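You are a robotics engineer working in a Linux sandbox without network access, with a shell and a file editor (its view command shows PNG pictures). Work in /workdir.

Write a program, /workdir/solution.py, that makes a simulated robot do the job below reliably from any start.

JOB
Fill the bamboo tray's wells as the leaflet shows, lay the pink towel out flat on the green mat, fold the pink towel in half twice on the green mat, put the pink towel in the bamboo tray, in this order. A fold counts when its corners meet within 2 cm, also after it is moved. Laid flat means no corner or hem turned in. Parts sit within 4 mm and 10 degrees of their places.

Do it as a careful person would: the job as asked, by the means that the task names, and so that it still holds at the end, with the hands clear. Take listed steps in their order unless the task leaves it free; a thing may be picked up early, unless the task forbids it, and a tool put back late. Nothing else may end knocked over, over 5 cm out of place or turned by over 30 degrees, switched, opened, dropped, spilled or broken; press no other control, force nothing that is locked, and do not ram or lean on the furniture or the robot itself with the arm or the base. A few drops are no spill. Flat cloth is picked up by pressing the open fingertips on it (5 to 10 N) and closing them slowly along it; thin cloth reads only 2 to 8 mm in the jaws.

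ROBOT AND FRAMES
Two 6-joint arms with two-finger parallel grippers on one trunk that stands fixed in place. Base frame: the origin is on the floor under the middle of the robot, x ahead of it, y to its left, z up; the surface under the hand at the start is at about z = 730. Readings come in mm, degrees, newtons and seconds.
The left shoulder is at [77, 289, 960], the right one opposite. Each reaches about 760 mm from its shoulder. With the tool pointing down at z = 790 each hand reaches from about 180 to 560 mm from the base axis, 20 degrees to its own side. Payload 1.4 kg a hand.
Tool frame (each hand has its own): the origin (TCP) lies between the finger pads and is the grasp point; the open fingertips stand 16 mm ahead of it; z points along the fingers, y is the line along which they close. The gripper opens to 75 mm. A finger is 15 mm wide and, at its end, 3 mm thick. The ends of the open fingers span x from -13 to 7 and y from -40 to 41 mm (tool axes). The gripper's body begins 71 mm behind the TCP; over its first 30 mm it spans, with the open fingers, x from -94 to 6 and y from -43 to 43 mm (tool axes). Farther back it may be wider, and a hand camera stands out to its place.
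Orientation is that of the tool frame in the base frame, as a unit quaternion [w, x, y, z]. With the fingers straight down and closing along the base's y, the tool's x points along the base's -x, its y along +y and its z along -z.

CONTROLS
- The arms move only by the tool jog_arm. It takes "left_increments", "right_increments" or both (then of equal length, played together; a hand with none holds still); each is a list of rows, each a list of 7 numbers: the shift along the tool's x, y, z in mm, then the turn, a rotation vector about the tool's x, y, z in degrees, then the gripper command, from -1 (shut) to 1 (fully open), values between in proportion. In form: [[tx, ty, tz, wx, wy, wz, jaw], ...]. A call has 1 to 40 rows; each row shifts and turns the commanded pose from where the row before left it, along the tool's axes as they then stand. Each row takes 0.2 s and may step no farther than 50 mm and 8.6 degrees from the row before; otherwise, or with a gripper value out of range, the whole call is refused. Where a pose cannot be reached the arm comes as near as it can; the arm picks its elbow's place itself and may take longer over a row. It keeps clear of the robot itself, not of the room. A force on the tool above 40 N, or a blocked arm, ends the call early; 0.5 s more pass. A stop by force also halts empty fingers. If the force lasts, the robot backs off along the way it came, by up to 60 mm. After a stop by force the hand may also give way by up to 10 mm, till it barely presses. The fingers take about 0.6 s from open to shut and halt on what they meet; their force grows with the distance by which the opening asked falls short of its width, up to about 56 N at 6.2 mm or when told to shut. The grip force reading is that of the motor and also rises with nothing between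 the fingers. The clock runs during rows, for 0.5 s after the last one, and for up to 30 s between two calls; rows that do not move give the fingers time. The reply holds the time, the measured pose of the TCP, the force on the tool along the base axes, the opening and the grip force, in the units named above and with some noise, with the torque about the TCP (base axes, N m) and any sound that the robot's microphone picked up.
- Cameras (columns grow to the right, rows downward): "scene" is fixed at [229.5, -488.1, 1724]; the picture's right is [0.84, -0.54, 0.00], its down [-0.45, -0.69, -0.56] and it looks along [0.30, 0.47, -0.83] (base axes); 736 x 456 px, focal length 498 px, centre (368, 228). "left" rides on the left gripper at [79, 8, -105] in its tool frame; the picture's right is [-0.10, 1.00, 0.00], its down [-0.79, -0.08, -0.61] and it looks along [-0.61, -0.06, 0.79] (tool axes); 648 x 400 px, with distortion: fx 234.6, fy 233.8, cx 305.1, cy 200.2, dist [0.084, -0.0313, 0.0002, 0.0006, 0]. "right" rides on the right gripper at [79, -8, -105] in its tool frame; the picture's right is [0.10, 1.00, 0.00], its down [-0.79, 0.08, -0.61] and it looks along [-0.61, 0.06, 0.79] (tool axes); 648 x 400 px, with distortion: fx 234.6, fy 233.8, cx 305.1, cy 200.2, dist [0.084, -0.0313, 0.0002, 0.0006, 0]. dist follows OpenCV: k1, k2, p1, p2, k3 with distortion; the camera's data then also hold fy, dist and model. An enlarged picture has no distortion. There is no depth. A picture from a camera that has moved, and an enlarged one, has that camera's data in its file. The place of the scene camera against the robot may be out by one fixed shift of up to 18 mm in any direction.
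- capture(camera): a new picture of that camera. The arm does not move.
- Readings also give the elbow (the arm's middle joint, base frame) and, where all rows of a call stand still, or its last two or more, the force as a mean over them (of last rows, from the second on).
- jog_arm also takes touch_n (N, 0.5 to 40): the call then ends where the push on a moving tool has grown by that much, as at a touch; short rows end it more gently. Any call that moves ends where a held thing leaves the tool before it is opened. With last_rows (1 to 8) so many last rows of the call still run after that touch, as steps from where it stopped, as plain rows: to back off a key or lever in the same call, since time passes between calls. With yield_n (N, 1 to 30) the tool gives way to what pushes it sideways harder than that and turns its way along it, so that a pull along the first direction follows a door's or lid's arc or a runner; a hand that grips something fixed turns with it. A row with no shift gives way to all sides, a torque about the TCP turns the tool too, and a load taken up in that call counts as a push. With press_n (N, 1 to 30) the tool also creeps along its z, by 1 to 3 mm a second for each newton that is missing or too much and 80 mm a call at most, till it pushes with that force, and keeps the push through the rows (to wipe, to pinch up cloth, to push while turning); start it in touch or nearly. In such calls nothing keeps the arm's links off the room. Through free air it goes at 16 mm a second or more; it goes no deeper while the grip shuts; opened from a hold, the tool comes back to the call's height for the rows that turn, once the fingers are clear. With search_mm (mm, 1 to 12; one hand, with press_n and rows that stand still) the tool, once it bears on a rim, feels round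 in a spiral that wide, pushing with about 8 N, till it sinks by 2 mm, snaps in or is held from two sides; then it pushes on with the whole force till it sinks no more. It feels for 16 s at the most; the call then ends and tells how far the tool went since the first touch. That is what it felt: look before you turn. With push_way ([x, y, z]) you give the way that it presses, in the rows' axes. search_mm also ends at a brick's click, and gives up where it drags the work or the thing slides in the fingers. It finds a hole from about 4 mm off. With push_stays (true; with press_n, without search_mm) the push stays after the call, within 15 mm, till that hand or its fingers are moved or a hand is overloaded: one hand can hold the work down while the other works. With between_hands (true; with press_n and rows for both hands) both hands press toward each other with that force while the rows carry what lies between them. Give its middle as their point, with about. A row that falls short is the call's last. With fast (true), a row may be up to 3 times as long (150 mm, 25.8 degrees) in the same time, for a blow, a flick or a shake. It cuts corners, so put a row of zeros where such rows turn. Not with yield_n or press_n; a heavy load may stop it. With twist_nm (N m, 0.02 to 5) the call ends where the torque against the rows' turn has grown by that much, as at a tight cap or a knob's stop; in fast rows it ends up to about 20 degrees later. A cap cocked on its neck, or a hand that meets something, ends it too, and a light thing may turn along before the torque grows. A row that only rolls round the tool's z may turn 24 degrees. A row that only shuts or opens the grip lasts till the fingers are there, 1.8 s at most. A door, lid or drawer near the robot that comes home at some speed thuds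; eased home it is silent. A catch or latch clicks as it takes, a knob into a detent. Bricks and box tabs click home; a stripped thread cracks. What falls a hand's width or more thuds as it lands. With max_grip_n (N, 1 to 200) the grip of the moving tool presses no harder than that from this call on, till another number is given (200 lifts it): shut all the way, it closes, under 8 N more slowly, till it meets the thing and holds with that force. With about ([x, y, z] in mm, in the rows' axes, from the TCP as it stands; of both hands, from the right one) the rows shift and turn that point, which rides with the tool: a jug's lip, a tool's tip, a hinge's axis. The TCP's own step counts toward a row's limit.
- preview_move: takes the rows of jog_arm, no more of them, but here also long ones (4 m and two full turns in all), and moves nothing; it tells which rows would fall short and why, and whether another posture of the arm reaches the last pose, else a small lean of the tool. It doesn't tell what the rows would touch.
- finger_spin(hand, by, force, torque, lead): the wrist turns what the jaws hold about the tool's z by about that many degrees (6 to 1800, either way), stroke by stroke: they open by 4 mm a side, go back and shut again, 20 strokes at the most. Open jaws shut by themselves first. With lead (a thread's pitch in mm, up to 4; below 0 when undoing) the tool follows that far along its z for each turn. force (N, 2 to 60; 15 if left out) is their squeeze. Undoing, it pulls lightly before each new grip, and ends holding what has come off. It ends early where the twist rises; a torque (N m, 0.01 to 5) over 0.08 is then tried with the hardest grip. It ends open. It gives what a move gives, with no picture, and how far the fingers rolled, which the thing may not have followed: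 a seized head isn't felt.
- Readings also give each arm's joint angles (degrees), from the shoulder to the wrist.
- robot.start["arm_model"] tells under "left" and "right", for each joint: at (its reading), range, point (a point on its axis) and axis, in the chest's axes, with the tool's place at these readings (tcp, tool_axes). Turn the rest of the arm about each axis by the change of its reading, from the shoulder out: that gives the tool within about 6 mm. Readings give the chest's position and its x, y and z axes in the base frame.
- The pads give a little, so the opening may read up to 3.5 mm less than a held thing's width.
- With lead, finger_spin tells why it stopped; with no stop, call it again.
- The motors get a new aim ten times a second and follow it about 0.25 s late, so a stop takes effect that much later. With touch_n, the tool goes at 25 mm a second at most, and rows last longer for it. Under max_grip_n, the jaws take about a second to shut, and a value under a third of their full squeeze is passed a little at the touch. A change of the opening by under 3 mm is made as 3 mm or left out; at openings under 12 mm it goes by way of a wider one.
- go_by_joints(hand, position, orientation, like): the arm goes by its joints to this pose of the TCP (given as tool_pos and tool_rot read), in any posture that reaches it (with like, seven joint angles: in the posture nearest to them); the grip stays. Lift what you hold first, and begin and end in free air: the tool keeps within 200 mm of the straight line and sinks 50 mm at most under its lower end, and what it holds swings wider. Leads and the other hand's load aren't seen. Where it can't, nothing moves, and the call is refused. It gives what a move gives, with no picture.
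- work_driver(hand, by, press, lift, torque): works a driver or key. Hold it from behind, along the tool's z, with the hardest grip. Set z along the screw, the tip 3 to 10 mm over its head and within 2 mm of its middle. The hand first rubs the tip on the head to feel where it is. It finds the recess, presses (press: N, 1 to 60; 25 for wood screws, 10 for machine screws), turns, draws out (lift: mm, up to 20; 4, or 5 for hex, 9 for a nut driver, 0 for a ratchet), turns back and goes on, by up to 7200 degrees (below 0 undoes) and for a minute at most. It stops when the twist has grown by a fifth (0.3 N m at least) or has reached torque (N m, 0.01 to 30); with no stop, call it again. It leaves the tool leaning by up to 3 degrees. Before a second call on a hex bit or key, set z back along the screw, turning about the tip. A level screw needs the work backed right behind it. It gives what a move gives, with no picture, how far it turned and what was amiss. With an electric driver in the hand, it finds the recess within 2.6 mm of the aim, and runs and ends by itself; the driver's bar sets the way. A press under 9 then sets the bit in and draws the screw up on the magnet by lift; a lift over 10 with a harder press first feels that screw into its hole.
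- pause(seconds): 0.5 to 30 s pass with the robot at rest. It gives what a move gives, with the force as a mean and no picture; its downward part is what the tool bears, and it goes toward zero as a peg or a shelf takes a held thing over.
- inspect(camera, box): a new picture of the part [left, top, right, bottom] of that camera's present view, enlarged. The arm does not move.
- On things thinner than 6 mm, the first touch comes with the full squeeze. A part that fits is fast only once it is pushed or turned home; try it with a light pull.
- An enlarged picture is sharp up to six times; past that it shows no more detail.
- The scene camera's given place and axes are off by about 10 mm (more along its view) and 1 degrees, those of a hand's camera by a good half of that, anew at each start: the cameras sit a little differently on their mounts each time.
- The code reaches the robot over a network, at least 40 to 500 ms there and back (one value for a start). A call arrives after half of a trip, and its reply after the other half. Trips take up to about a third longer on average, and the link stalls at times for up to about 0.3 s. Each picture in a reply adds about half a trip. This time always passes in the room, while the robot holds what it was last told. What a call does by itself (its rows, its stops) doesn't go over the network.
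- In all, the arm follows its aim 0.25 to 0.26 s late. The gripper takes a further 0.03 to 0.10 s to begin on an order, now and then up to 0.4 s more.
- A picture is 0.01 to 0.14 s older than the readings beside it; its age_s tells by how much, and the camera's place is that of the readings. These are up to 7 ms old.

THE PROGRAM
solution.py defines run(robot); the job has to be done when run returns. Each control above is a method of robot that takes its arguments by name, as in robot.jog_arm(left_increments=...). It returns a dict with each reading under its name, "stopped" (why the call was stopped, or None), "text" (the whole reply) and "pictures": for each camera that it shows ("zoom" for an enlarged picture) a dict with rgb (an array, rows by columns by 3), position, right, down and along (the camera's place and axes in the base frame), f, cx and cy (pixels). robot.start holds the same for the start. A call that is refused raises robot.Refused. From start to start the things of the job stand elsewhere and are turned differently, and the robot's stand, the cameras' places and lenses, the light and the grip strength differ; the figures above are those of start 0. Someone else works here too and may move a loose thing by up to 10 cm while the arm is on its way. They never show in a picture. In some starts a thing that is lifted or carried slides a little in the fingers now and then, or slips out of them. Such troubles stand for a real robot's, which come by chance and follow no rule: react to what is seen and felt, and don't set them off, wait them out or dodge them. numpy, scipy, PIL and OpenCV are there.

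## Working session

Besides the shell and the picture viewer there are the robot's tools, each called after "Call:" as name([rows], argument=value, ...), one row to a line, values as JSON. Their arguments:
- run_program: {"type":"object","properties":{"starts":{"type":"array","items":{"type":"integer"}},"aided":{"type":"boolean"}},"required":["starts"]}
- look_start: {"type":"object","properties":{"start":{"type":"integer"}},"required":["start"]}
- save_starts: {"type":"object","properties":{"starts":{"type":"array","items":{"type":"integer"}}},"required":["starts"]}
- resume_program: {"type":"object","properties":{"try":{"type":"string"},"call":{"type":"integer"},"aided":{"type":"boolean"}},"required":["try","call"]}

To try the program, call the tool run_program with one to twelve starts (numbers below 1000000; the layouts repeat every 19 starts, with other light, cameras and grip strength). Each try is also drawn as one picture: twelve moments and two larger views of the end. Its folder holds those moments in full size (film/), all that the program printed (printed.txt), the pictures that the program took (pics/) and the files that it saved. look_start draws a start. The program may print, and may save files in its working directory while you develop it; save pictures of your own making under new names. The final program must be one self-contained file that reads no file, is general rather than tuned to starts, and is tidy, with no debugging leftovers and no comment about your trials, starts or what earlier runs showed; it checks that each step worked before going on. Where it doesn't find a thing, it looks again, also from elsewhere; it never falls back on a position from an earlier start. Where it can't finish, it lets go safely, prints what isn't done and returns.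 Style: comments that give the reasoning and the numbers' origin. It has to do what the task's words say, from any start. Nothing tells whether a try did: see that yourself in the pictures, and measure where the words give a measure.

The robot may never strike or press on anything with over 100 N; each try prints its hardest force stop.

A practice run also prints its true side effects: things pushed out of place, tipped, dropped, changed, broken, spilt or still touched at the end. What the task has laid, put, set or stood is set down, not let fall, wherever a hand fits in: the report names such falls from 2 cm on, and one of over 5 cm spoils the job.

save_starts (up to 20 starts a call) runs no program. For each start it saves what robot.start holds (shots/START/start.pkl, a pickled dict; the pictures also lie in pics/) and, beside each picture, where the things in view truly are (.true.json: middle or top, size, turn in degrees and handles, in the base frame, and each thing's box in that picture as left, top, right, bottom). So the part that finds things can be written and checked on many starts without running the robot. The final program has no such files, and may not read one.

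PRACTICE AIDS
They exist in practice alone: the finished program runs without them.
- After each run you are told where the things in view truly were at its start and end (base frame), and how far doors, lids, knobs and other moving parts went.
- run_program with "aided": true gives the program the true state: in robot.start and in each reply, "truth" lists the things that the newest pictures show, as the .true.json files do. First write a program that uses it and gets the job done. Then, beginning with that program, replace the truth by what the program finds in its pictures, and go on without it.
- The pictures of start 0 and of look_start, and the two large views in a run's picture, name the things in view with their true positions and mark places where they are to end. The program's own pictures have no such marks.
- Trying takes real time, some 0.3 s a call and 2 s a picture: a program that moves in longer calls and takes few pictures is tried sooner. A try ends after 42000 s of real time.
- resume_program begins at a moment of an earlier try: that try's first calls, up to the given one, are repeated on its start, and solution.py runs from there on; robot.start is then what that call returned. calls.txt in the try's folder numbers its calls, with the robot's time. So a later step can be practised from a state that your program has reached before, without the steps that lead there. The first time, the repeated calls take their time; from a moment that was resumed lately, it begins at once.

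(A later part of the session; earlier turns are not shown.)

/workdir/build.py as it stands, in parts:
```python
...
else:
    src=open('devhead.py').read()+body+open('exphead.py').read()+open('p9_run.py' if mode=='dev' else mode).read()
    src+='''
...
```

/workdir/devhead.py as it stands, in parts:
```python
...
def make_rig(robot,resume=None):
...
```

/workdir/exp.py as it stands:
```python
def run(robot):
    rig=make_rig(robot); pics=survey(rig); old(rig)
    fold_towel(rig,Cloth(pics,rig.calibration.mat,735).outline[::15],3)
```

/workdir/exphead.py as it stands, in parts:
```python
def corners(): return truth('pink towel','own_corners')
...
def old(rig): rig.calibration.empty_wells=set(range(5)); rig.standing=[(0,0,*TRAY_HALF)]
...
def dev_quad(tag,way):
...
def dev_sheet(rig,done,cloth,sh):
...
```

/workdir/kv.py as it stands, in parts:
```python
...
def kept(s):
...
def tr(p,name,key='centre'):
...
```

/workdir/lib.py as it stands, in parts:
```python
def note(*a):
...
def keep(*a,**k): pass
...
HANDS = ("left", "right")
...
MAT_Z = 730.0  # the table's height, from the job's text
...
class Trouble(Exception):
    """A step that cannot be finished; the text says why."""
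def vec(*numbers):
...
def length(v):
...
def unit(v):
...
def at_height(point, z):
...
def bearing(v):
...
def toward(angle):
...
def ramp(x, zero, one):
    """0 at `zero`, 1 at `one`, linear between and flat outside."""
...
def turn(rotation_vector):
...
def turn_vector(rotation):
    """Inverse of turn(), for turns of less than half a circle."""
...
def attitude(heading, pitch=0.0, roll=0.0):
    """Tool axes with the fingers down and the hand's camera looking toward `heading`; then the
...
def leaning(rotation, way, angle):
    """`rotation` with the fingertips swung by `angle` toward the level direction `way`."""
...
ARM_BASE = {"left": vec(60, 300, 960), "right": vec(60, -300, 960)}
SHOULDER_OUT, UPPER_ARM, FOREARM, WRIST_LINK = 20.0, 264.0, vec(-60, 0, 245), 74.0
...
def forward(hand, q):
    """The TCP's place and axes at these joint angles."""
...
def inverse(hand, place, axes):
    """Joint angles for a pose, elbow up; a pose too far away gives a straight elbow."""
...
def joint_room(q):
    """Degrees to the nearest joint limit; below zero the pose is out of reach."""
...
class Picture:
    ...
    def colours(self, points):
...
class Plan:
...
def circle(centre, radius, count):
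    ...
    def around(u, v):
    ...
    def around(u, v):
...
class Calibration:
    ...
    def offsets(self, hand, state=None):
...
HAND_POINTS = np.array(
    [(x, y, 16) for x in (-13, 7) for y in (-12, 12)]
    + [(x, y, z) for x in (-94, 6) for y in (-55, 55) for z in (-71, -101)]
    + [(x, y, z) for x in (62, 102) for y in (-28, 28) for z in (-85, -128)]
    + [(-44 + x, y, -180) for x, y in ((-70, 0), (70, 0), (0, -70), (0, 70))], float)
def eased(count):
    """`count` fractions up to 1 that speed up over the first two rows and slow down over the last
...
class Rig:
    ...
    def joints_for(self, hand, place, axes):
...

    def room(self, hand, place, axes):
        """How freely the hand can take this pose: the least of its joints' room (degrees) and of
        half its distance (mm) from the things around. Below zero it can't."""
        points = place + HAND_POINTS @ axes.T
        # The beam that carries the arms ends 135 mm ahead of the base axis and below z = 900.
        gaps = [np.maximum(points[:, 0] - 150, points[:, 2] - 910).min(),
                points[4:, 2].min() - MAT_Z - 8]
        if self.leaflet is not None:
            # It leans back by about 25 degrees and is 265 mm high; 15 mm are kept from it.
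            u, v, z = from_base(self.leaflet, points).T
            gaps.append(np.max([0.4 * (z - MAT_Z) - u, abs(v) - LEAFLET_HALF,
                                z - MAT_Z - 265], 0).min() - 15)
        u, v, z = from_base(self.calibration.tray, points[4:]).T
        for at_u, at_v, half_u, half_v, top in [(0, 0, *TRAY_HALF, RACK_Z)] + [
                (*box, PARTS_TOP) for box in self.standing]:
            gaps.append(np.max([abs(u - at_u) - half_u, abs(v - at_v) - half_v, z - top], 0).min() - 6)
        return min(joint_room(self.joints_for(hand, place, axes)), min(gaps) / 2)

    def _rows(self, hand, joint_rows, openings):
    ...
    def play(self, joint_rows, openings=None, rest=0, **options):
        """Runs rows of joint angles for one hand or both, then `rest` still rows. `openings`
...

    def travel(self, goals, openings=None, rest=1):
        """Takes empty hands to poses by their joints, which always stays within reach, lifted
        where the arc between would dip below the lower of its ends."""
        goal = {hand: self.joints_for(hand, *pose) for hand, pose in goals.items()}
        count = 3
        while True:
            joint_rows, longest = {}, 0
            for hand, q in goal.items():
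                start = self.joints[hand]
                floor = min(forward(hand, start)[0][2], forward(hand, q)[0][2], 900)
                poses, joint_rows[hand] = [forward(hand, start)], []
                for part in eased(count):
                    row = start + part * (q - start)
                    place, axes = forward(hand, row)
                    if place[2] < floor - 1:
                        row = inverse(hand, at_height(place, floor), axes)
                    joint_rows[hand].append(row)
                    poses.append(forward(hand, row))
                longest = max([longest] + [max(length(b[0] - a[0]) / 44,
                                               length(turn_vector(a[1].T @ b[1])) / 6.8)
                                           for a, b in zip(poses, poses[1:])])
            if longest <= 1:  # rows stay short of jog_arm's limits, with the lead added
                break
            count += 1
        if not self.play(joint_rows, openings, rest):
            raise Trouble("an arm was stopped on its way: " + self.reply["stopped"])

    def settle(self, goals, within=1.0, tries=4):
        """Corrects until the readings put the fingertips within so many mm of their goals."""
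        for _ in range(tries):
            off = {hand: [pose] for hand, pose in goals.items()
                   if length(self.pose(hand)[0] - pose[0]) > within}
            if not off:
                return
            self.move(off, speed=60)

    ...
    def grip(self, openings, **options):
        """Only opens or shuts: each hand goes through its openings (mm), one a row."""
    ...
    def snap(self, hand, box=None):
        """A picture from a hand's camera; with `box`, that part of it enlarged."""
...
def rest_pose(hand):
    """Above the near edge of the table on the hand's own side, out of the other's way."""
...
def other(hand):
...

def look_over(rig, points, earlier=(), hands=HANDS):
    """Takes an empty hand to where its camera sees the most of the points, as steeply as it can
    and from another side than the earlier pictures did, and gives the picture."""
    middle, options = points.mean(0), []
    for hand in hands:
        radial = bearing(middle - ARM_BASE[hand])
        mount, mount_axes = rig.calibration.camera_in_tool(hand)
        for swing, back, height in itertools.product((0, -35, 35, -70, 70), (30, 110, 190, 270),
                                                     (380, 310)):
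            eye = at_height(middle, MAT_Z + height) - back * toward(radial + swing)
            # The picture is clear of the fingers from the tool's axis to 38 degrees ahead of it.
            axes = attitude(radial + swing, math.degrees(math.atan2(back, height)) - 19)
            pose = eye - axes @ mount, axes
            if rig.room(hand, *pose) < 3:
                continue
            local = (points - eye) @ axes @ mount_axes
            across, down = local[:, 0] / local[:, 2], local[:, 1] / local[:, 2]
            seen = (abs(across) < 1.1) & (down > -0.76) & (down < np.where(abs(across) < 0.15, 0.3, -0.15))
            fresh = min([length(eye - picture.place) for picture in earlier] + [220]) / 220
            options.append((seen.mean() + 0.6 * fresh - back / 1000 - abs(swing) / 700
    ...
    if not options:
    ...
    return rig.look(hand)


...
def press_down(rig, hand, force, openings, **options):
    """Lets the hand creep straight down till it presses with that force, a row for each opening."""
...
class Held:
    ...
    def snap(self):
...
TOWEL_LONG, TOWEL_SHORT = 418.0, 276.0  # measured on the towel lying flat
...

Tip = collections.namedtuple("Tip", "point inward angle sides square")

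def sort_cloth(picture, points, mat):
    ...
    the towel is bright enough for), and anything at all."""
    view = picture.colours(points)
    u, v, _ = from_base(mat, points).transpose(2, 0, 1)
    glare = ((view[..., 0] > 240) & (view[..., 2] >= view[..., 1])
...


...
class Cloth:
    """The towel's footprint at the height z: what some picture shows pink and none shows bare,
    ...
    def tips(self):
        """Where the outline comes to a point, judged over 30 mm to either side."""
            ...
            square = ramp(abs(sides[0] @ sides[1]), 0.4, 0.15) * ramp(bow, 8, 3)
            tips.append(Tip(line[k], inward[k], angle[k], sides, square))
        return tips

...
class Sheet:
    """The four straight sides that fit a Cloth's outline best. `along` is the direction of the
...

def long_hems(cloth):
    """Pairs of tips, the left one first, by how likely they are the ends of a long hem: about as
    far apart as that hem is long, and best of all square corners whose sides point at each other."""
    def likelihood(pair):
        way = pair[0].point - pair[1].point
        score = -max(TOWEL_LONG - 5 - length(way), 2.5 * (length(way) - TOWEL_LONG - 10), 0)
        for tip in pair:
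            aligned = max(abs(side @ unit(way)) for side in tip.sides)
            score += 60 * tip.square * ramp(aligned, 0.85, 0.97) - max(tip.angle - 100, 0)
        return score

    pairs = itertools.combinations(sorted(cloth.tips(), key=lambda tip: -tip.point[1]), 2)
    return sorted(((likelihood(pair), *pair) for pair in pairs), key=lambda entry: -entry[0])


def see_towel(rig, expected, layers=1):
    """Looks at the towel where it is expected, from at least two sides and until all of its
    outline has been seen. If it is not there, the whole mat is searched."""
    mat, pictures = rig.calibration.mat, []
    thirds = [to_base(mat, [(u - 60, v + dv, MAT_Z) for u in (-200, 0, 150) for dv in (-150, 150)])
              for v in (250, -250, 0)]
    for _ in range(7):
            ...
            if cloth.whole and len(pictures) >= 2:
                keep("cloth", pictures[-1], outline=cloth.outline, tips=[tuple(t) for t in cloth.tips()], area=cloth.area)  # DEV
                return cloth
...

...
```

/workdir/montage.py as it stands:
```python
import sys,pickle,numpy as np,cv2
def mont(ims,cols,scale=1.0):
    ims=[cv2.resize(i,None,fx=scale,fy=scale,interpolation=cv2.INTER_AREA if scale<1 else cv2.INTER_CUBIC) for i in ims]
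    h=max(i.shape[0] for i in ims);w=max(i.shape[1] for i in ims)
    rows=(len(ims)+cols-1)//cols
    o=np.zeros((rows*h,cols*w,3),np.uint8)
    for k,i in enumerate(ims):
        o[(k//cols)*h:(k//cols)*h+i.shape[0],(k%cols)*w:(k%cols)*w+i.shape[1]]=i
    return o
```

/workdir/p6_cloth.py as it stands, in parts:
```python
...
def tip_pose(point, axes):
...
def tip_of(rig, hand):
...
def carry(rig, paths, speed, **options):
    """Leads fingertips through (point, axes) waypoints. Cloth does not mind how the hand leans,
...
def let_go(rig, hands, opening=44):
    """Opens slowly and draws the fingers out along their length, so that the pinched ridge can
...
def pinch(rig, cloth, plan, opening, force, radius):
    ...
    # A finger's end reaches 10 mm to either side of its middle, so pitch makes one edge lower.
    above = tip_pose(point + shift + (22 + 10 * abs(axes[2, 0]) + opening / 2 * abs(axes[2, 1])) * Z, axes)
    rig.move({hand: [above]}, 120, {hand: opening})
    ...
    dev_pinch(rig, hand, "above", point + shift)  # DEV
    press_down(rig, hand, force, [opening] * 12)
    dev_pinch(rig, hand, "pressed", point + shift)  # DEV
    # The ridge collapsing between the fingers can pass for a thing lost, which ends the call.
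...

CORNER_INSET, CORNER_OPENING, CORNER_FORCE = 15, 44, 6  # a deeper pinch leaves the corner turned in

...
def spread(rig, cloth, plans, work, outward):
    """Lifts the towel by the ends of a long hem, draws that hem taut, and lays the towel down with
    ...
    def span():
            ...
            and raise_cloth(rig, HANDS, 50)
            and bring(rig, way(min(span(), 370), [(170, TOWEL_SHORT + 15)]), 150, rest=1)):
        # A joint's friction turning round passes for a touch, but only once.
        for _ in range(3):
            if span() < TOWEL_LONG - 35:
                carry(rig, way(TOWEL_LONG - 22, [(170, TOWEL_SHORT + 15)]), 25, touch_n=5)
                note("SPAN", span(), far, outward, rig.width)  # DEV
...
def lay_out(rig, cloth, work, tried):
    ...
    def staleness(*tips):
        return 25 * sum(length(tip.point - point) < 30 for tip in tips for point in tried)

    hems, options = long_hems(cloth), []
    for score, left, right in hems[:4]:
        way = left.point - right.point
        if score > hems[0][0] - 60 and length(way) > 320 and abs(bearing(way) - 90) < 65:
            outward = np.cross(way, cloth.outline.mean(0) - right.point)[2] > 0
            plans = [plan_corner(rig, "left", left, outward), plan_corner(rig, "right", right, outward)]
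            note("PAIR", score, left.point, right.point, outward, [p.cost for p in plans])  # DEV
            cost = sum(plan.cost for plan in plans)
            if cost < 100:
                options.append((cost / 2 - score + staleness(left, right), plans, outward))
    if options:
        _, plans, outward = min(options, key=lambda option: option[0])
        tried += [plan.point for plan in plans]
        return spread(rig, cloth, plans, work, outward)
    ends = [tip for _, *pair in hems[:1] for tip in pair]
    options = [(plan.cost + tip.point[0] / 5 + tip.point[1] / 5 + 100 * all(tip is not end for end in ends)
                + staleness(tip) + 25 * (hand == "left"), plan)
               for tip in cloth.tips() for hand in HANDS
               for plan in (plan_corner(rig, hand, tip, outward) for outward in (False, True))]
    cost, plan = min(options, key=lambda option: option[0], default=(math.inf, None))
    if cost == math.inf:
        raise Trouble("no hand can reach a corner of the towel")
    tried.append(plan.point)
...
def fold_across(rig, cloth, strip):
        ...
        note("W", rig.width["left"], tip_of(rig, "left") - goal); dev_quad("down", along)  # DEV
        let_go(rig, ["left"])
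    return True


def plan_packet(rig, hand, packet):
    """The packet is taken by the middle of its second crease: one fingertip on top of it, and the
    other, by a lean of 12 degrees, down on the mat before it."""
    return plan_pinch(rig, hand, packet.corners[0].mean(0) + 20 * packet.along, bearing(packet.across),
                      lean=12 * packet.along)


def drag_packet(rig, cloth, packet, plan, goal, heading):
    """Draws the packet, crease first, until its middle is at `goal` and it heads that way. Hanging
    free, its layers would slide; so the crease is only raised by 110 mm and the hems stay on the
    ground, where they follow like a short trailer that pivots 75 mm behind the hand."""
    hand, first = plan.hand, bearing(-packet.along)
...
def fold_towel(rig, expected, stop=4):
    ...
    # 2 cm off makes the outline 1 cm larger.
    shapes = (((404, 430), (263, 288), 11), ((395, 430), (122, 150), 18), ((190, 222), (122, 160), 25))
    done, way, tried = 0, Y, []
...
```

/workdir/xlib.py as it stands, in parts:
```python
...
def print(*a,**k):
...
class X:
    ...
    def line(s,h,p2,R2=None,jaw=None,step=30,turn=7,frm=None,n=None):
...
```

View /workdir/v/b.png

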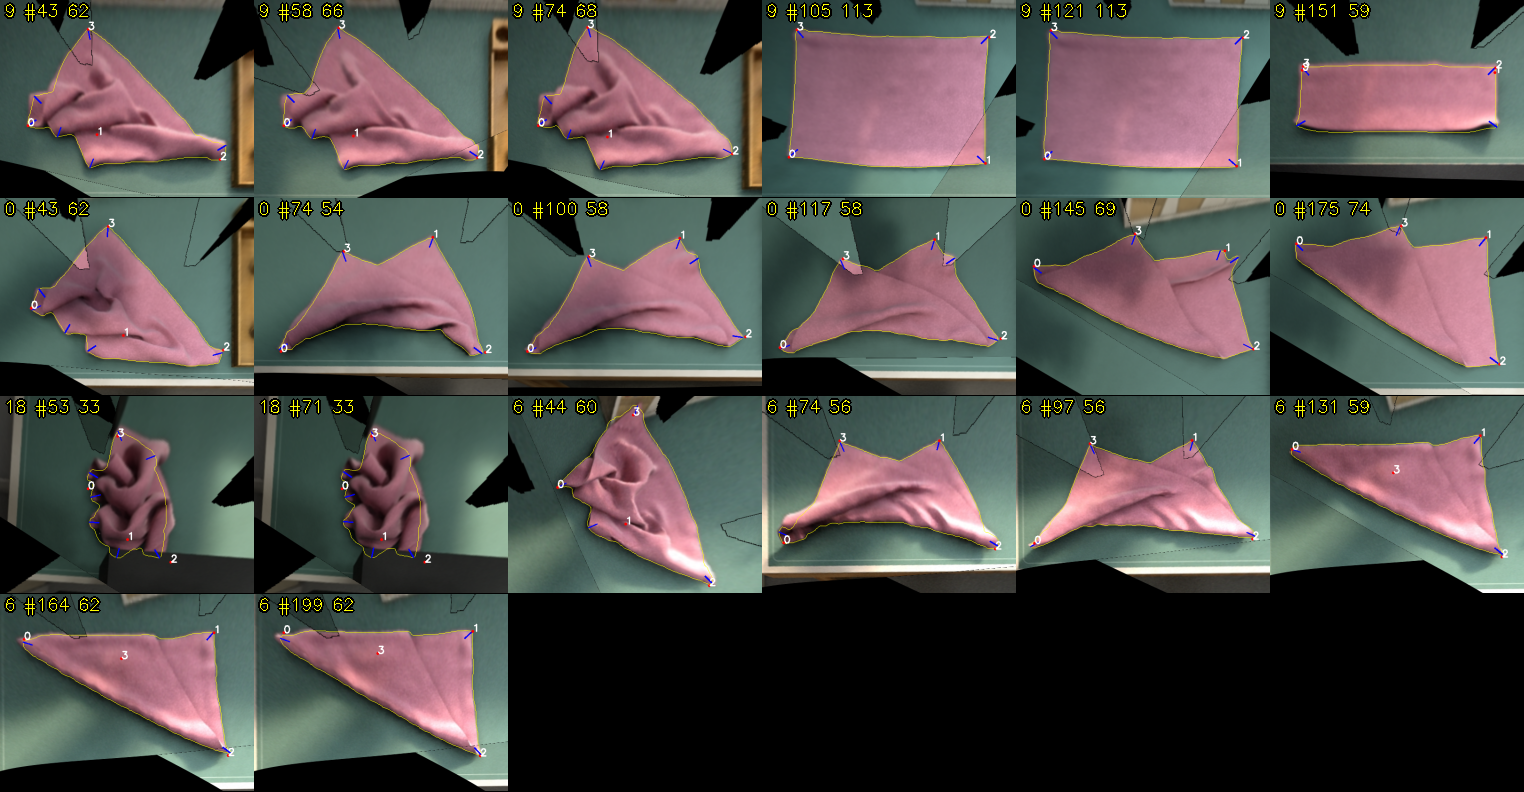

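```bash
cd /workdir; ./lg 071_start9 'PINCH|shift' 100 | awk '/shift/{printf "\n%s %s %s %s %s |",$1,$4,$5,$6,$7} /pressed/{printf " %s P%s",$4,substr($0,index($0,"["))} /shut/{printf " S %s",substr($0,index($0," w "))}' | head -12; echo; ./lg 071_start0 'PINCH|shift' 100 | awk '/shift/{printf "\n%s %s %s %s %s |",$1,$4,$5,$6,$7} /pressed/{printf " %s P%s",$4,substr($0,index($0,"["))} /shut/{printf " S %s",substr($0,index($0," w "))}' | head -9;echo; ./lg 071_start18 '^#(3[4-9]|4[0-4]|7[0-3]) ' 230 | grep -v -e SHEET -e TOWEL
```

```text
#27 [-4 5] 0.4 0.7 | right P[0.4 1.4 1.1] w 44.0  c2[-13.  -9.   3.] c1[54. 56.  3.] S  w 3.7  c2[-12.  -5.   3.] c1[53. 54.  3.]
#46 [1 1] 0.0 0.7 | left P[0.1 0.5 5.1] w 44.0  c3[15. -1.  3.] S  w 0.0  c3[18.  3.  6.]
#61 [ 0 -1] 0.1 | left P[ 1.6 -0.6  5. ] w 44.0  c3[16.  0.  4.] S  w 0.0  c3[19.  2.  6.]
#77 [1 1] 0.1 0.7 | left P[-0.6  1.1  4.2] w 43.7  c3[17. -1.  3.] S  w 3.1  c3[21. -3.  8.]
#84 [5 8] 1.1 0.7 | right P[3.1 1.4 6.7] w 43.7  c2[21. -7.  3.] S  w 3.7  c2[19. -1. 11.]
#108 [-2 3] 0.2 0.7 | left P[ 2.2  1.8 13.7] w 44.0  c0[-16.  -3.   3.] S  w 0.0  c0[-17.  -3.   1.]
#124 [-1 2] 0.3 0.5 | left P[1.4 1.3 4.1] w 49.9  c3[ -8. 137.   3.] c0[ -10. -137.    3.] S  w 6.2  c0[ -17. -116.    3.] c3[-13. 117.   3.]
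#132 [-1 2] 1.4 0.6 | right P[2.6 0.6 0.4] w 49.6  c2[ -18. -137.    6.] c1[-14. 138.   3.] S  w 6.5  c1[-15. 115.   3.] c2[ -21. -119.    6.]
#154 [-1 0] 0.5 0.6 | left P[-1.9  0.1  6.1] w 53.6  c1[ 45. -29.   6.] c2[ 54. -32.  13.] S  w 9.0  c1[ 42. -17.   3.] c2[ 50. -20.  16.]

#27 [0 0] 0.5 0.7 | right P[1.1 2.2 3.4] w 44.2  c2[-22. -10.   6.] c1[53. 48.  3.] S  w 7.5  c2[-26.  -5.   8.] c1[52. 48.  3.]
#46 [0 1] 1.1 0.7 | left P[-2.5 -0.5  3.4] w 43.9  c0[-15.   7.   6.] S  w 4.7  c0[-17.  -1.   8.]
#55 [0 2] 1.3 0.7 | right P[0.1 0.2 3.5] w 43.9  c2[-21.  -5.   4.] S  w 7.0  c2[-16.  -2.   3.]
#77 [-6 1] 1.1 0.7 | left P[0.7 0.1 2.1] w 43.9  c0[11.  1.  9.] S  w 3.9  c0[ 8.  3. 10.]
#86 [-1 2] 0.2 0.7 | right P[ 2.1 -0.4  8.1] w 43.9  c1[19.  1.  6.] S  w 0.0  c1[17. 16.  5.]
#103 [ 3 -1] 0.0 | left P[-2.4 -0.4  3. ] w 43.7  c3[16. -2.  3.] S  w 0.0  c3[21. -1.  3.]
#120 [2 5] 0.8 0.7 | left P[2.  1.  1.8] w 43.9  c0[12.  3.  3.] S  w 5.7  c0[13.  2. 13.]
#128 [-4 5] 2.8 0.7 | right P[-0.8  0.2  2.4] w 43.7  c1[-14.  60.   5.] S  w 5.2  c1[-8. 48.  5.]

#34 49s   jog 29  r [215.2, 296.3, 846.0] F[-1.2, -6.5, -0.1] w75.0 g0.1 
#35 49s shift [2 2] 0.4 0.7
#36 51s   jog 5  r [216.1, 296.0, 844.6] F[1.8, 1.9, 0.9] w44.0 g0.0 ["right hand out of reach, approached as far as the arm can: row 1 (row 1: the arm would meet the robot's body; short by 12.0 mm and 1.0 degrees)"]
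#37 52s   jog 8  r [214.1, 297.9, 831.1] F[-0.1, -0.4, 2.2] w44.0 g0.1 ["right hand out of reach, approached as far as the arm can: row 3 (row 3: the arm would meet the robot's body; short by 6.0 mm and 0.0 degrees)"]
#38 53s   jog 7  r [214.1, 298.6, 831.2] F[-0.4, -1.3, 2.0] w44.0 g0.2 ["right hand out of reach, approached as far as the arm can: row 2 (row 2: the arm would meet the robot's body; short by 8.0 mm and 0.0 degrees)"]
#40 54s   jog 12 {'press_n': 6, 'push_way': [0.56, 0.01, 0.828]} r [214.1, 298.6, 831.0] F[-0.2, -0.2, 1.6] w44.0 g0.0 ["right hand out of reach, approached as far as the arm can: row 1 (row 1: the arm would meet the robot's body;
#40 54s PINCH right pressed [ 1.6 -6.3 78.8] w 44.0  c2[-36.  12.   3.] c1[68. 10.  2.]
#41 55s   jog 8 {'press_n': 6, 'push_way': [0.56, 0.01, 0.828]} r [214.6, 298.2, 828.1] F[1.2, 2.2, 0.5] w38.0 g0.1 ["right hand out of reach, approached as far as the arm can: row 1 (row 1: the arm would meet the robot's body; sh
#42 55s PINCH right shut [ 2.  -6.8 75.9] w 38.0  c2[-36.  13.   3.] c1[68. 11.  2.]
#43 57s   jog 3  r [213.9, 297.8, 825.3] F[1.6, 3.6, 0.1] w44.0 g0.1 
#44 59s   jog 8  r [202.1, 275.5, 875.8] F[2.1, 6.3, 0.0] w44.0 g0.1 
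#70 120s   jog 21  l [169.7, 411.2, 967.3] F[0.4, 1.6, 0.8] w75.0 g0.0 r [269.3, -388.5, 982.1] F[0.7, -0.2, 1.1] w0.0 g42.3 
#72 123s   jog 4  r [268.7, -388.2, 981.0] F[3.0, -0.5, 1.1] w0.0 g42.6 
#72 123s TOW left [253.5 364.9 730. ] [285.  18. 730.] 129.6
#73 127s   jog 28  l [167.3, 381.9, 914.2] F[1.1, 1.5, 3.5] w75.0 g0.0 ['stops so far: 1, the hardest at 48 N', 'stopped in row 15 (left hand): the force on the tool passed its limit at 48 N (the readings are from after the stop);
#73 127s Traceback (most recent call last):
#73 127s real time 116.0
```

```bash
cd /workdir && python kv.py 071_start9 | tr ' ' '\n' | grep -E 'above|shut|hang' | tr '\n' ' '; python kv.py 071_start18 | tr ' ' '\n' | tail -22 | tr '\n' ' '; ls runs/071_start18/film
```

```text
12:above#31 13:shut#34 18:above#48 19:shut#51 24:above#64 25:shut#67 30:above#79 31:shut#82 33:above#88 34:shut#91 39:above#111 40:shut#114 45:above#127 46:shut#130 48:above#135 49:shut#138 50:hang#142 51:hang#143 56:above#156 57:shut#159 9:survey#28 10:survey#28 11:survey#28 12:look#30 13:look#32 14:cloth#32 15:look#35 16:above#39 17:shut#42 18:look#47 19:look#49 20:look#51 21:look#53 22:cloth#53 23:look#56 24:above#60 25:shut#63 26:look#65 27:look#67 28:look#69 29:look#71 30:cloth#71 00_0s.png
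01_11s.png
02_18s.png
03_34s.png
04_49s.png
05_55s.png
06_67s.png
07_77s.png
08_92s.png
09_105s.png
10_115s.png
11_127s.png
```

```bash
cd /workdir && python - <<'EOF'
import cv2,numpy as np
a=[cv2.imread(f'runs/071_start18/film/{n}') for n in ('05_55s.png','11_127s.png')]
print(a[0].shape)
cv2.imwrite('v/a.png',np.hstack([cv2.resize(x,None,fx=760/x.shape[1],fy=760/x.shape[1]) for x in a]))
EOF
./lg 071_start9 '^#(109|11[0-4]) ' 330 | cut -c1-260; grep -h -o "row [0-9]*: [^;]*;" runs/07*/log.txt | sed 's/row [0-9]*: //' | sort | uniq -c; sed -n '/^ARM_BASE/,$p' p1_base.py | head -60
```

```text
(400, 640, 3)
#109 188s   jog 6  l [308.8, 367.7, 770.9] F[0.3, 0.0, 1.1] w44.0 g0.1 
#110 188s   jog 1  l [310.3, 369.2, 770.9] F[-1.6, -0.7, 0.4] w44.0 g0.0 
#112 191s   jog 12 {'press_n': 6, 'push_way': [0.34, -0.0, 0.94]} l [312.4, 371.0, 759.4] F[0.6, -0.3, 1.5] w44.0 g0.1 
#112 191s PINCH left pressed [ 2.2  1.8 13.7] w 44.0  c0[-16.  -3.   3.]
#113 195s   jog 8 {'press_n': 6, 'push_way': [0.338, -0.001, 0.941]} l [313.2, 370.1, 753.3] F[-2.0, -0.4, 6.7] w0.0 g39.0 
#114 195s PINCH left shut [3.  0.8 7.8] w 0.0  c0[-17.  -3.   1.]
     10 the arm would meet the robot's body;
ARM_BASE = {"left": vec(60, 300, 960), "right": vec(60, -300, 960)}
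SHOULDER_OUT, UPPER_ARM, FOREARM, WRIST_LINK = 20.0, 264.0, vec(-60, 0, 245), 74.0
WRIST_TO_TCP = vec(44, 0, 166.2)
CAMERA_AT = {"left": vec(79, 8, -105), "right": vec(79, -8, -105)}
# The joints' ranges less a few degrees for the calibration offsets. The elbow is straight at 14
# degrees and is kept well short of that, where the arm would be weak along its length.
JOINT_LOW = vec(-135, -80, 26, -85, -80, -113)
JOINT_HIGH = vec(135, 110, 160, 85, 80, 113)


def forward(hand, q):
    """The TCP's place and axes at these joint angles."""
    axes = turn(Z * q[0])
    place = ARM_BASE[hand] + axes[:, 0] * SHOULDER_OUT
    for angle, link in zip(q[1:4], (Z * UPPER_ARM, FOREARM, Z * WRIST_LINK)):
        axes = axes @ turn(Y * angle)
        place = place + axes @ link
    axes = axes @ turn(X * q[4]) @ turn(Z * q[5])
    return place + axes @ WRIST_TO_TCP, axes


def inverse(hand, place, axes):
    """Joint angles for a pose, elbow up; a pose too far away gives a straight elbow."""
    wrist = place - axes @ WRIST_TO_TCP - ARM_BASE[hand]
    yaw = bearing(wrist)
    m = turn(Z * -yaw) @ axes
    pitch = math.atan2(m[0, 2], m[2, 2]) % (2 * math.pi)
    out = math.hypot(wrist[0], wrist[1]) - SHOULDER_OUT - WRIST_LINK * math.sin(pitch)
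    up = wrist[2] - WRIST_LINK * math.cos(pitch)
    forearm = math.hypot(FOREARM[0], FOREARM[2])
    bend = math.acos(max(-1, min(1, (out**2 + up**2 - UPPER_ARM**2 - forearm**2)
                                 / (2 * UPPER_ARM * forearm))))
    shoulder = math.atan2(out, up) - math.atan2(forearm * math.sin(bend),
                                                UPPER_ARM + forearm * math.cos(bend))
    elbow = bend - math.atan2(FOREARM[0], FOREARM[2])
    side, roll = math.asin(max(-1, min(1, -m[1, 2]))), math.atan2(m[1, 0], m[1, 1])
    return vec(yaw, *np.degrees([shoulder, elbow, pitch - shoulder - elbow, side, roll]))


def joint_room(q):
    """Degrees to the nearest joint limit; below zero the pose is out of reach."""
    return float(np.minimum(q - JOINT_LOW, JOINT_HIGH - q).min())
```

View /workdir/v/a.png

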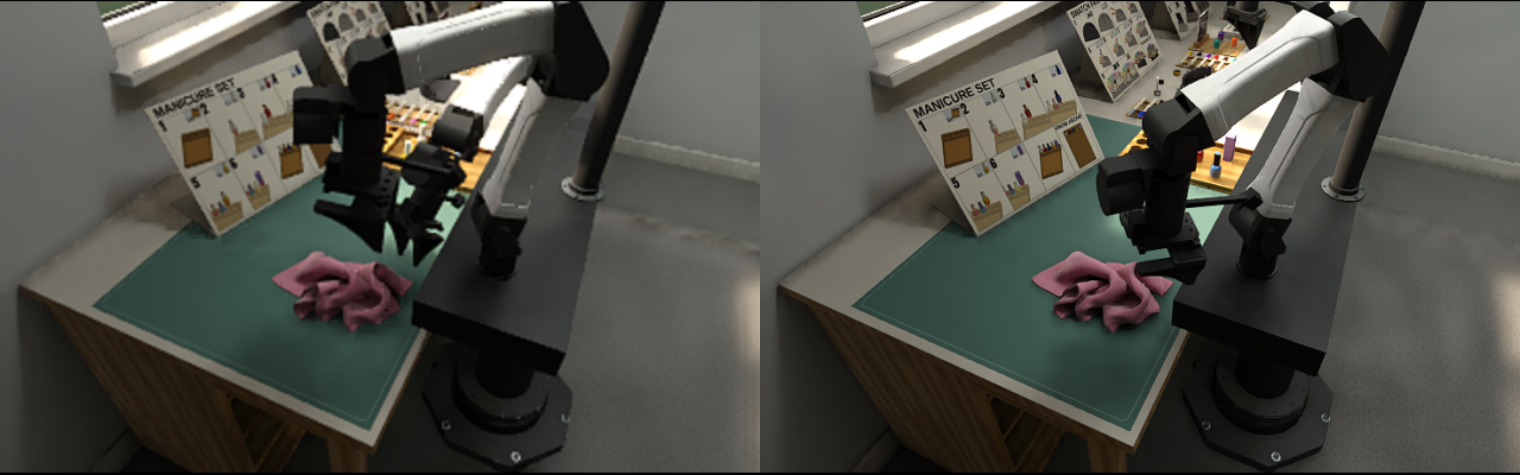

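```bash
cd /workdir && python - <<'EOF'
s=open('p3_move.py').read()
a=s.index('    def room(self'); b=s.index('        if self.leaflet is not None:')
s=s[:a]+'''    def room(self, hand, place, axes):
        """How freely the hand can take this pose: the least of its joints' room (degrees) and of
        half its distance (mm) from the things around. Below zero it can't."""
        q = self.joints_for(hand, place, axes)
        if joint_room(q) < 0:
            return joint_room(q)
        points = place + HAND_POINTS @ axes.T
        # The robot keeps its hands off the beam by its own readings, so those must be clear too.
        read_place, read_axes = forward(hand, q)
        both = np.vstack([points, read_place + HAND_POINTS @ read_axes.T])
        gaps = [np.maximum(both[:, 0] - BEAM_FRONT - 15, both[:, 2] - BEAM_TOP - 10).min(),
                points[4:, 2].min() - MAT_Z - 8]
        # It does not keep the camera off the shoulder and the upper arm, 55 mm in radius.
        upper_arm = UPPER_ARM * (turn(Z * q[0]) @ turn(Y * q[1]))[:, 2]
        from_shoulder = points - ARM_BASE[hand]
        part = np.clip(from_shoulder @ upper_arm / UPPER_ARM**2, 0, 1)
        gaps.append(length(from_shoulder - part[:, None] * upper_arm).min() - 80)
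'''+s[b:]
s=s.replace("return min(joint_room(self.joints_for(hand, place, axes)), min(gaps) / 2)","return min(joint_room(q), min(gaps) / 2)")
a=s.index('    def travel(self'); b=s.index('    def settle(')
s=s[:a]+'''    def _arc(self, hand, goal, count, bulge):
        """Joint angles from here to the goal's, which always stays within reach. The way is lifted
        where it would dip below the lower of its ends, and bulges (outward, upward) in its middle."""
        start, rows = self.joints[hand], []
        floor = min(forward(hand, start)[0][2], forward(hand, goal)[0][2], 900)
        for part in eased(count):
            q = start + part * (goal - start)
            place, axes = forward(hand, q)
            place = at_height(place, max(place[2], floor))
            rows.append(inverse(hand, place + math.sin(math.pi * part)
                                * (bulge[0] * toward(q[0]) + bulge[1] * Z), axes))
        return rows

    def travel(self, goals, openings=None, rest=1):
        """Takes empty hands to poses, each by the first way that has room, or else the roomiest."""
        ways = {}
        for hand, pose in goals.items():
            goal, options = self.joints_for(hand, *pose), []
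            enough = min(0, self.room(hand, *self.pose(hand)), self.room(hand, *pose)) - 1
            for bulge in ((0, 0), (0, 60), (60, 40), (-60, 60), (120, 60), (60, 140), (-60, 140)):
                options.append((min(self.room(hand, *forward(hand, q + self.calibration.offsets(hand)))
                                    for q in self._arc(hand, goal, 20, bulge)), bulge))
                if options[-1][0] >= enough:
                    break
            if len(options) > 1: note("bulge", hand, options)  # DEV
            ways[hand] = goal, max(options)[1]
        for count in range(3, 120):
            joint_rows, longest = {}, 0
            for hand, (goal, bulge) in ways.items():
                joint_rows[hand] = self._arc(hand, goal, count, bulge)
                poses = [forward(hand, q) for q in [self.joints[hand], *joint_rows[hand]]]
                longest = max([longest] + [max(length(b[0] - a[0]) / 44,
                                               length(turn_vector(a[1].T @ b[1])) / 6.8)
                                           for a, b in zip(poses, poses[1:])])
            if longest <= 1:  # rows stay short of jog_arm's limits, with the lead added
                break
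        if not self.play(joint_rows, openings, rest):
            raise Trouble("an arm was stopped on its way: " + self.reply["stopped"])

'''+s[b:]
s=s.replace('''            seen = (abs(across) < 1.1) & (down > -0.76) & (down < np.where(abs(across) < 0.15, 0.3, -0.15))
''','''            seen = ((abs(across) < 1.1) & (down > -0.76) & ~behind_beam(points, eye)
                    & (down < np.where(abs(across) < 0.15, 0.3, -0.15)))
''')
s=s.replace('''            if rig.room(hand, *pose) < 3:
                continue
            local''','''            if rig.room(hand, *pose) < 3 or near_other(hand, pose[0]):
                continue
            local''')
s=s.replace('''def look_over(''','''def near_other(hand, point):
    """Whether a hand over this point would come too near the other one at its rest."""
    return length((point - rest_pose(other(hand))[0])[:2]) < 230


def look_over(''')
open('p3_move.py','w').write(s)

s=open('p1_base.py').read()
s=s.replace('''SHOULDER_OUT,''','''BEAM_FRONT, BEAM_TOP = 135.0, 900.0  # the beam that carries the arms
SHOULDER_OUT,''',1)
s+='''

def behind_beam(points, eye):
    """Whether the beam hides the points from a camera at `eye`."""
    part = np.clip((BEAM_TOP + 5 - points[..., 2]) / (eye[2] - points[..., 2]), 0, 1)
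    return points[..., 0] + part * (eye[0] - points[..., 0]) < BEAM_FRONT + 12
'''
open('p1_base.py','w').write(s)

s=open('p5_towel.py').read()
s=s.replace('''    view = picture.colours(points)
''','''    view = picture.colours(points) * ~behind_beam(points, picture.place)[..., None]
''')
s=s.replace('"point inward angle sides square"','"index point inward angle sides square"').replace("Tip(line[k],","Tip(k, line[k],")
a=s.index('def long_hems'); b=s.index('def see_towel')
s=s[:a]+'''def long_hems(cloth):
    """Pairs of tips, the left one first, by how likely they are the ends of a long hem: about as
    far apart as that hem is long, with the outline running straight from one to the other, and
    best of all square corners whose sides point at each other. A likely pair scores over -50."""
    def likelihood(pair):
        way = pair[0].point - pair[1].point
        first, last = sorted(tip.index for tip in pair)
        aside = np.roll(abs(np.cross(cloth.outline - pair[0].point, unit(way))[:, 2]), -first)
        bow = min(aside[:last - first].max(), aside[last - first:].max())
        score = -max(0.7 * (TOWEL_LONG - 10 - length(way)), 2.5 * (length(way) - TOWEL_LONG - 10), 0)
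        score -= 1.5 * max(bow - 20, 0)
        for tip in pair:
            aligned = max(abs(side @ unit(way)) for side in tip.sides)
            score += 40 * tip.square * ramp(aligned, 0.85, 0.97) - max(tip.angle - 100, 0) / 2
        return score

    pairs = itertools.combinations(sorted(cloth.tips(), key=lambda tip: -tip.point[1]), 2)
    return sorted(((likelihood(pair), *pair) for pair in pairs), key=lambda entry: -entry[0])


'''+s[b:]
s=s.replace("tips=[tuple(t) for t in cloth.tips()]","tips=[tuple(t)[1:] for t in cloth.tips()]")
open('p5_towel.py','w').write(s)
EOF
python build.py exp.py && cat > t30.py <<'EOF'
from kv import *
from lib import *
for r in sys.argv[1].split(','):
    for p in kept(r):
        if p.tag!='cloth' or not 40e3<p.area<112e3: continue
        c=Cloth.__new__(Cloth); c.outline=p.outline
        C=tr(p,'pink towel','own_corners')+at_height(p.state[36:39],0)-at_height(tr(p,'green mat','top'),0)
        nm=lambda t:(str(np.argmin(length(C-t.point))) if length(C-t.point).min()<25 else '-')
        print(r[-4:],p.n,int(p.area/1000),*[f'{nm(a)}{nm(b)}:{s:.0f}' for s,a,b in long_hems(c)[:3]],end=' | ')
    print()
EOF
python t30.py 070_start15,070_start9,071_start9,071_start0,071_start6 | cut -c1-900
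```

```text
rt15 42 60 32:12 02:-41 -2:-85 | rt15 70 102 01:75 03:-17 32:-30 | rt15 88 103 01:75 32:-11 03:-24 | rt15 141 57 --:79 31:30 3-:-89 | 
art9 41 63 3-:18 32:1 02:-75 | art9 58 64 32:9 02:-81 03:-87 | art9 65 64 3-:16 32:10 02:-80 | art9 72 64 32:9 02:-81 03:-86 | art9 93 66 32:2 02:-82 03:-90 | art9 122 102 3-:39 0-:16 30:-17 | art9 141 102 3-:37 0-:21 30:-23 | art9 161 102 3-:33 0-:26 30:-29 | art9 180 102 3-:31 0-:26 30:-31 | art9 200 103 3-:29 0-:22 30:-35 | art9 219 103 3-:29 0-:25 30:-32 | art9 236 103 3-:39 0-:22 30:-24 | art9 256 103 3-:39 0-:25 30:-21 | art9 276 103 3-:39 0-:25 30:-22 | art9 293 103 3-:40 0-:24 30:-19 | art9 312 102 3-:30 0-:21 30:-34 | art9 332 102 3-:26 0-:22 30:-37 | 
art9 43 62 3-:16 03:-81 0-:-84 | art9 58 66 32:30 02:-76 -2:-82 | art9 74 67 32:28 02:-81 -2:-83 | art9 151 59 --:80 32:80 3-:-108 | 
art0 43 61 32:5 02:-71 03:-81 | art0 74 54 12:-60 02:-63 01:-67 | art0 100 57 03:-80 02:-101 01:-106 | art0 117 58 03:-91 01:-96 02:-102 | art0 145 68 01:-68 0-:-78 03:-130 | art0 175 74 01:21 12:-34 03:-132 | art0 206 110 32:79 01:38 21:-18 | 
art6 44 60 -2:23 02:-48 0-:-93 | art6 74 56 12:-66 -1:-92 -3:-95 | art6 97 56 03:-70 12:-77 01:-98 | art6 131 59 01:35 12:-69 02:-189 | art6 164 61 01:38 12:-65 02:-183 | art6 199 62 01:39 12:-62 02:-164 | art6 233 62 01:36 12:-60 02:-159 | art6 267 63 01:36 12:-59 02:-142 | 
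```

```bash
cd /workdir && python - <<'EOF'
s=open('p6_cloth.py').read()
s=s.replace('''    press_down(rig, hand, force, [opening] * 12)
''','''    for _ in range(4):  # friction can slow the creep, so it goes on till the hand sinks no more
        before = tip_of(rig, hand)[2]
        press_down(rig, hand, force, [opening] * 8)
        if tip_of(rig, hand)[2] > before - 1.5 or tip_of(rig, hand)[2] < MAT_Z + 2:
            break
''')
s=s.replace("(22 + 10 * abs(axes[2, 0])","(18 + 10 * abs(axes[2, 0])")
s=s.replace("CORNER_INSET, CORNER_OPENING, CORNER_FORCE = 15, 44, 6  # a deeper pinch leaves the corner turned in",
"# Both fingertips have to bear on the cloth; a still deeper pinch leaves the corner turned in.\nCORNER_INSET, CORNER_OPENING, CORNER_FORCE = 21, 42, 8")
s=s.replace("carry(rig, way(TOWEL_LONG - 22, [","carry(rig, way(TOWEL_LONG - 30, [").replace("if span() < TOWEL_LONG - 35:","if span() < TOWEL_LONG - 50:")
s=s.replace("min(span(), 370)","min(span(), 355)")
a=s.index('    hems, options = long_hems(cloth), []'); b=s.index('    cost, plan = min(options, key=lambda option: option[0], default')
s=s[:a]+'''    hems, options = long_hems(cloth), []
    for score, left, right in hems[:4]:
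        way = left.point - right.point
        score -= staleness(left, right)
        if score > max(-50, hems[0][0] - 70) and length(way) > 320 and abs(bearing(way) - 90) < 70:
            outward = np.cross(way, cloth.outline.mean(0) - right.point)[2] > 0
            plans = [plan_corner(rig, "left", left, outward), plan_corner(rig, "right", right, outward)]
            note("PAIR", score, left.point, right.point, outward, [p.cost for p in plans])  # DEV
            cost = sum(plan.cost for plan in plans)
            if cost < 110:
                options.append((cost / 2 - score, plans, outward))
    if options:
        _, plans, outward = min(options, key=lambda option: option[0])
        if spread(rig, cloth, plans, work, outward) or True:
            tried += [plan.point for plan in plans]
        return
    ends = [tip for _, *pair in hems[:1] for tip in pair]
    options = [(plan.cost + tip.point[0] / 5 + tip.point[1] / 5 + 100 * all(tip is not end for end in ends)
                + staleness(tip) + 25 * (hand == "left"), plan)
               for tip in cloth.tips() for hand in HANDS if not near_other(hand, tip.point)
               for plan in (plan_corner(rig, hand, tip, outward) for outward in (False, True))]
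'''+s[b:]
s=s.replace('''        if spread(rig, cloth, plans, work, outward) or True:
            tried += [plan.point for plan in plans]
        return
''','''        tried += [plan.point for plan in plans]
        return spread(rig, cloth, plans, work, outward)
''')
s=s.replace("return 25 * sum(length(tip.point - point) < 30","return 12 * sum(length(tip.point - point) < 40")
s=s.replace("all(tip is not end for end in ends)","all(tip.index != end.index for end in ends)")
s=s.replace("(((404, 430), (263, 288), 11),","(((398, 430), (263, 288), 13),")
s=s.replace('''        let_go(rig, ["left"])
    return True
''','''        let_go(rig, ["left"])
        dev_look(rig, "unrolled", along)  # DEV
        comb(rig, strip.corners[1, 1] + shift - 40 * across, along)
    return True


def comb(rig, end, along):
    """Passes the shut fingers just above the packet's top and out over its hems. That lays down a
    flap that has stayed standing, and does not touch one that lies."""
    axes = leaning(attitude(bearing(along) - 90), along, 15)
    rig.grip({"left": 0})
    carry(rig, {"left": [(end - 135 * along + z * Z, axes) for z in (95, 45)]}, 130)
    carry(rig, {"left": [(end + step * along + z * Z, axes)
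                         for step, z in ((-120, 28), (-60, 27), (10, 27), (25, 60), (25, 100))]}, 70)
''')
open('p6_cloth.py','w').write(s)
s=open('exphead.py').read()
s+='''def dev_look(rig,tag,along):
    if _D['truth']: keep(tag,rig.snap('left')); dev_quad(tag,along)
'''
open('exphead.py','w').write(s)
EOF
cat > exp.py <<'EOF'
def run(robot):
    rig=make_rig(robot,('071_start9',169)); old(rig)
    cloth=see_towel(rig,circle(vec(334,243,730),130,12)[:,0],4); sh=Sheet(cloth,Y); dev_sheet(rig,2,cloth,sh)
    rig.travel({'left':tip_pose(sh.middle+120*Z,attitude(0)),'right':rest_pose('right')})
    comb(rig,sh.corners[1,1]-40*sh.across,sh.along)
    cloth=see_towel(rig,circle(vec(334,243,730),130,12)[:,0],4); sh=Sheet(cloth,Y); dev_sheet(rig,2,cloth,sh)
EOF
python build.py exp.py && echo ok
```

```text
ok
```

Call:
resume_program(try="071_start9", call=169, aided=true)

```text
start 9: the program ran to its end; ended at 332 s after 12 calls; force stops 0; side effects: none; picture: runs/072_start9/film.png
truly, at the start (base frame, mm): base coat bottle middle [435.0, -355.0, 772.0], turned -90.0 degrees; colour coat bottle middle [370.0, -305.0, 772.0], turned -90.0 degrees; gloss coat bottle middle [305.0, -255.0, 772.0], turned -90.0 degrees; nail oil bottle middle [440.0, -255.0, 772.0], turned -90.0 degrees; sanding block middle [300.0, -353.0, 772.0], turned -90.0 degrees; pink towel middle [430.0, 200.0, 755.0], its own corners [[479.0, 296.0, 733.0], [383.0, 202.0, 733.0], [327.0, 128.0, 733.0], [563.0, 257.0, 733.0]], 27% lying open; green mat top [510.0, 15.0, 730.0], turned 90.0 degrees; bamboo tray top [373.0, -305.0, 735.0], turned -90.0 degrees; swatch stick middle [474.0, -518.0, 748.0], turned 89.0 degrees; swatch stick middle [508.0, -518.0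, 748.0], turned 90.0 degrees; bamboo tray middle [400.0, -305.0, 743.0], turned -90.0 degrees; swatch stick middle [541.0, -518.0, 748.0], turned 91.0 degrees; stick rest middle [560.0, -520.0, 737.0], turned -90.0 degrees; swatch stick middle [579.0, -518.0, 748.0], turned 89.0 degrees; swatch stick middle [613.0, -518.0, 748.0], turned 90.0 degrees; fan stand middle [525.0, -735.0, 762.0], turned -90.0 degrees
truly, at the end (base frame, mm): base coat bottle middle [435.0, -355.0, 772.0], turned -90.0 degrees; colour coat bottle middle [370.0, -305.0, 772.0], turned -90.0 degrees; gloss coat bottle middle [305.0, -254.0, 772.0], turned -94.0 degrees; nail oil bottle middle [440.0, -255.0, 772.0], turned -90.0 degrees; sanding block middle [300.0, -353.0, 772.0], turned -90.0 degrees; pink towel middle [350.0, 249.0, 742.0], its own corners [[404.0, 354.0, 734.0], [405.0, 342.0, 751.0], [407.0, 360.0, 743.0], [412.0, 350.0, 737.0]], 26% lying open; green mat top [510.0, 15.0, 730.0], turned 90.0 degrees; bamboo tray top [374.0, -305.0, 735.0], turned -90.0 degrees; bamboo tray middle [400.0, -305.0, 743.0], turned -90.0 degrees; swatch stick middle [474.0, -518.0, 748.0], turned 89.0 degrees; swatch stick middle [508.0, -518.0, 748.0], turned 90.0 degrees; swatch stick middle [541.0, -518.0, 748.0], turned 91.0 degrees; stick rest middle [560.0, -520.0, 737.0], turned -90.0 degrees; swatch stick middle [579.0, -518.0, 748.0], turned 89.0 degrees; swatch stick middle [613.0, -518.0, 748.0], turned 90.0 degrees
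```

```bash
cd /workdir && ./last 1 'SHEET| Q |Error|Trouble|bulge|real' 150; python kv.py $(ls runs | tail -1) look 2 700
```

```text
== 072_start9
#173 317s SHEET 2 area 30 L [205. 220.] W [145. 137.] gaps [6. 4. 8. 5.] wav 8.0 mid [333. 243.] dir 93
#173 317s Q seen (0, 0, 4) (-4, 8, 7) (6, 3, 13) (-69, -4, 49) max 75
#181 332s SHEET 2 area 30 L [204. 222.] W [145. 137.] gaps [7. 4. 7. 5.] wav 6.2 mid [333. 242.] dir 93
#181 332s Q seen (0, 0, 4) (-4, 8, 7) (6, 3, 13) (-12, 0, 21) max 18
#181 332s real time 723.6
```

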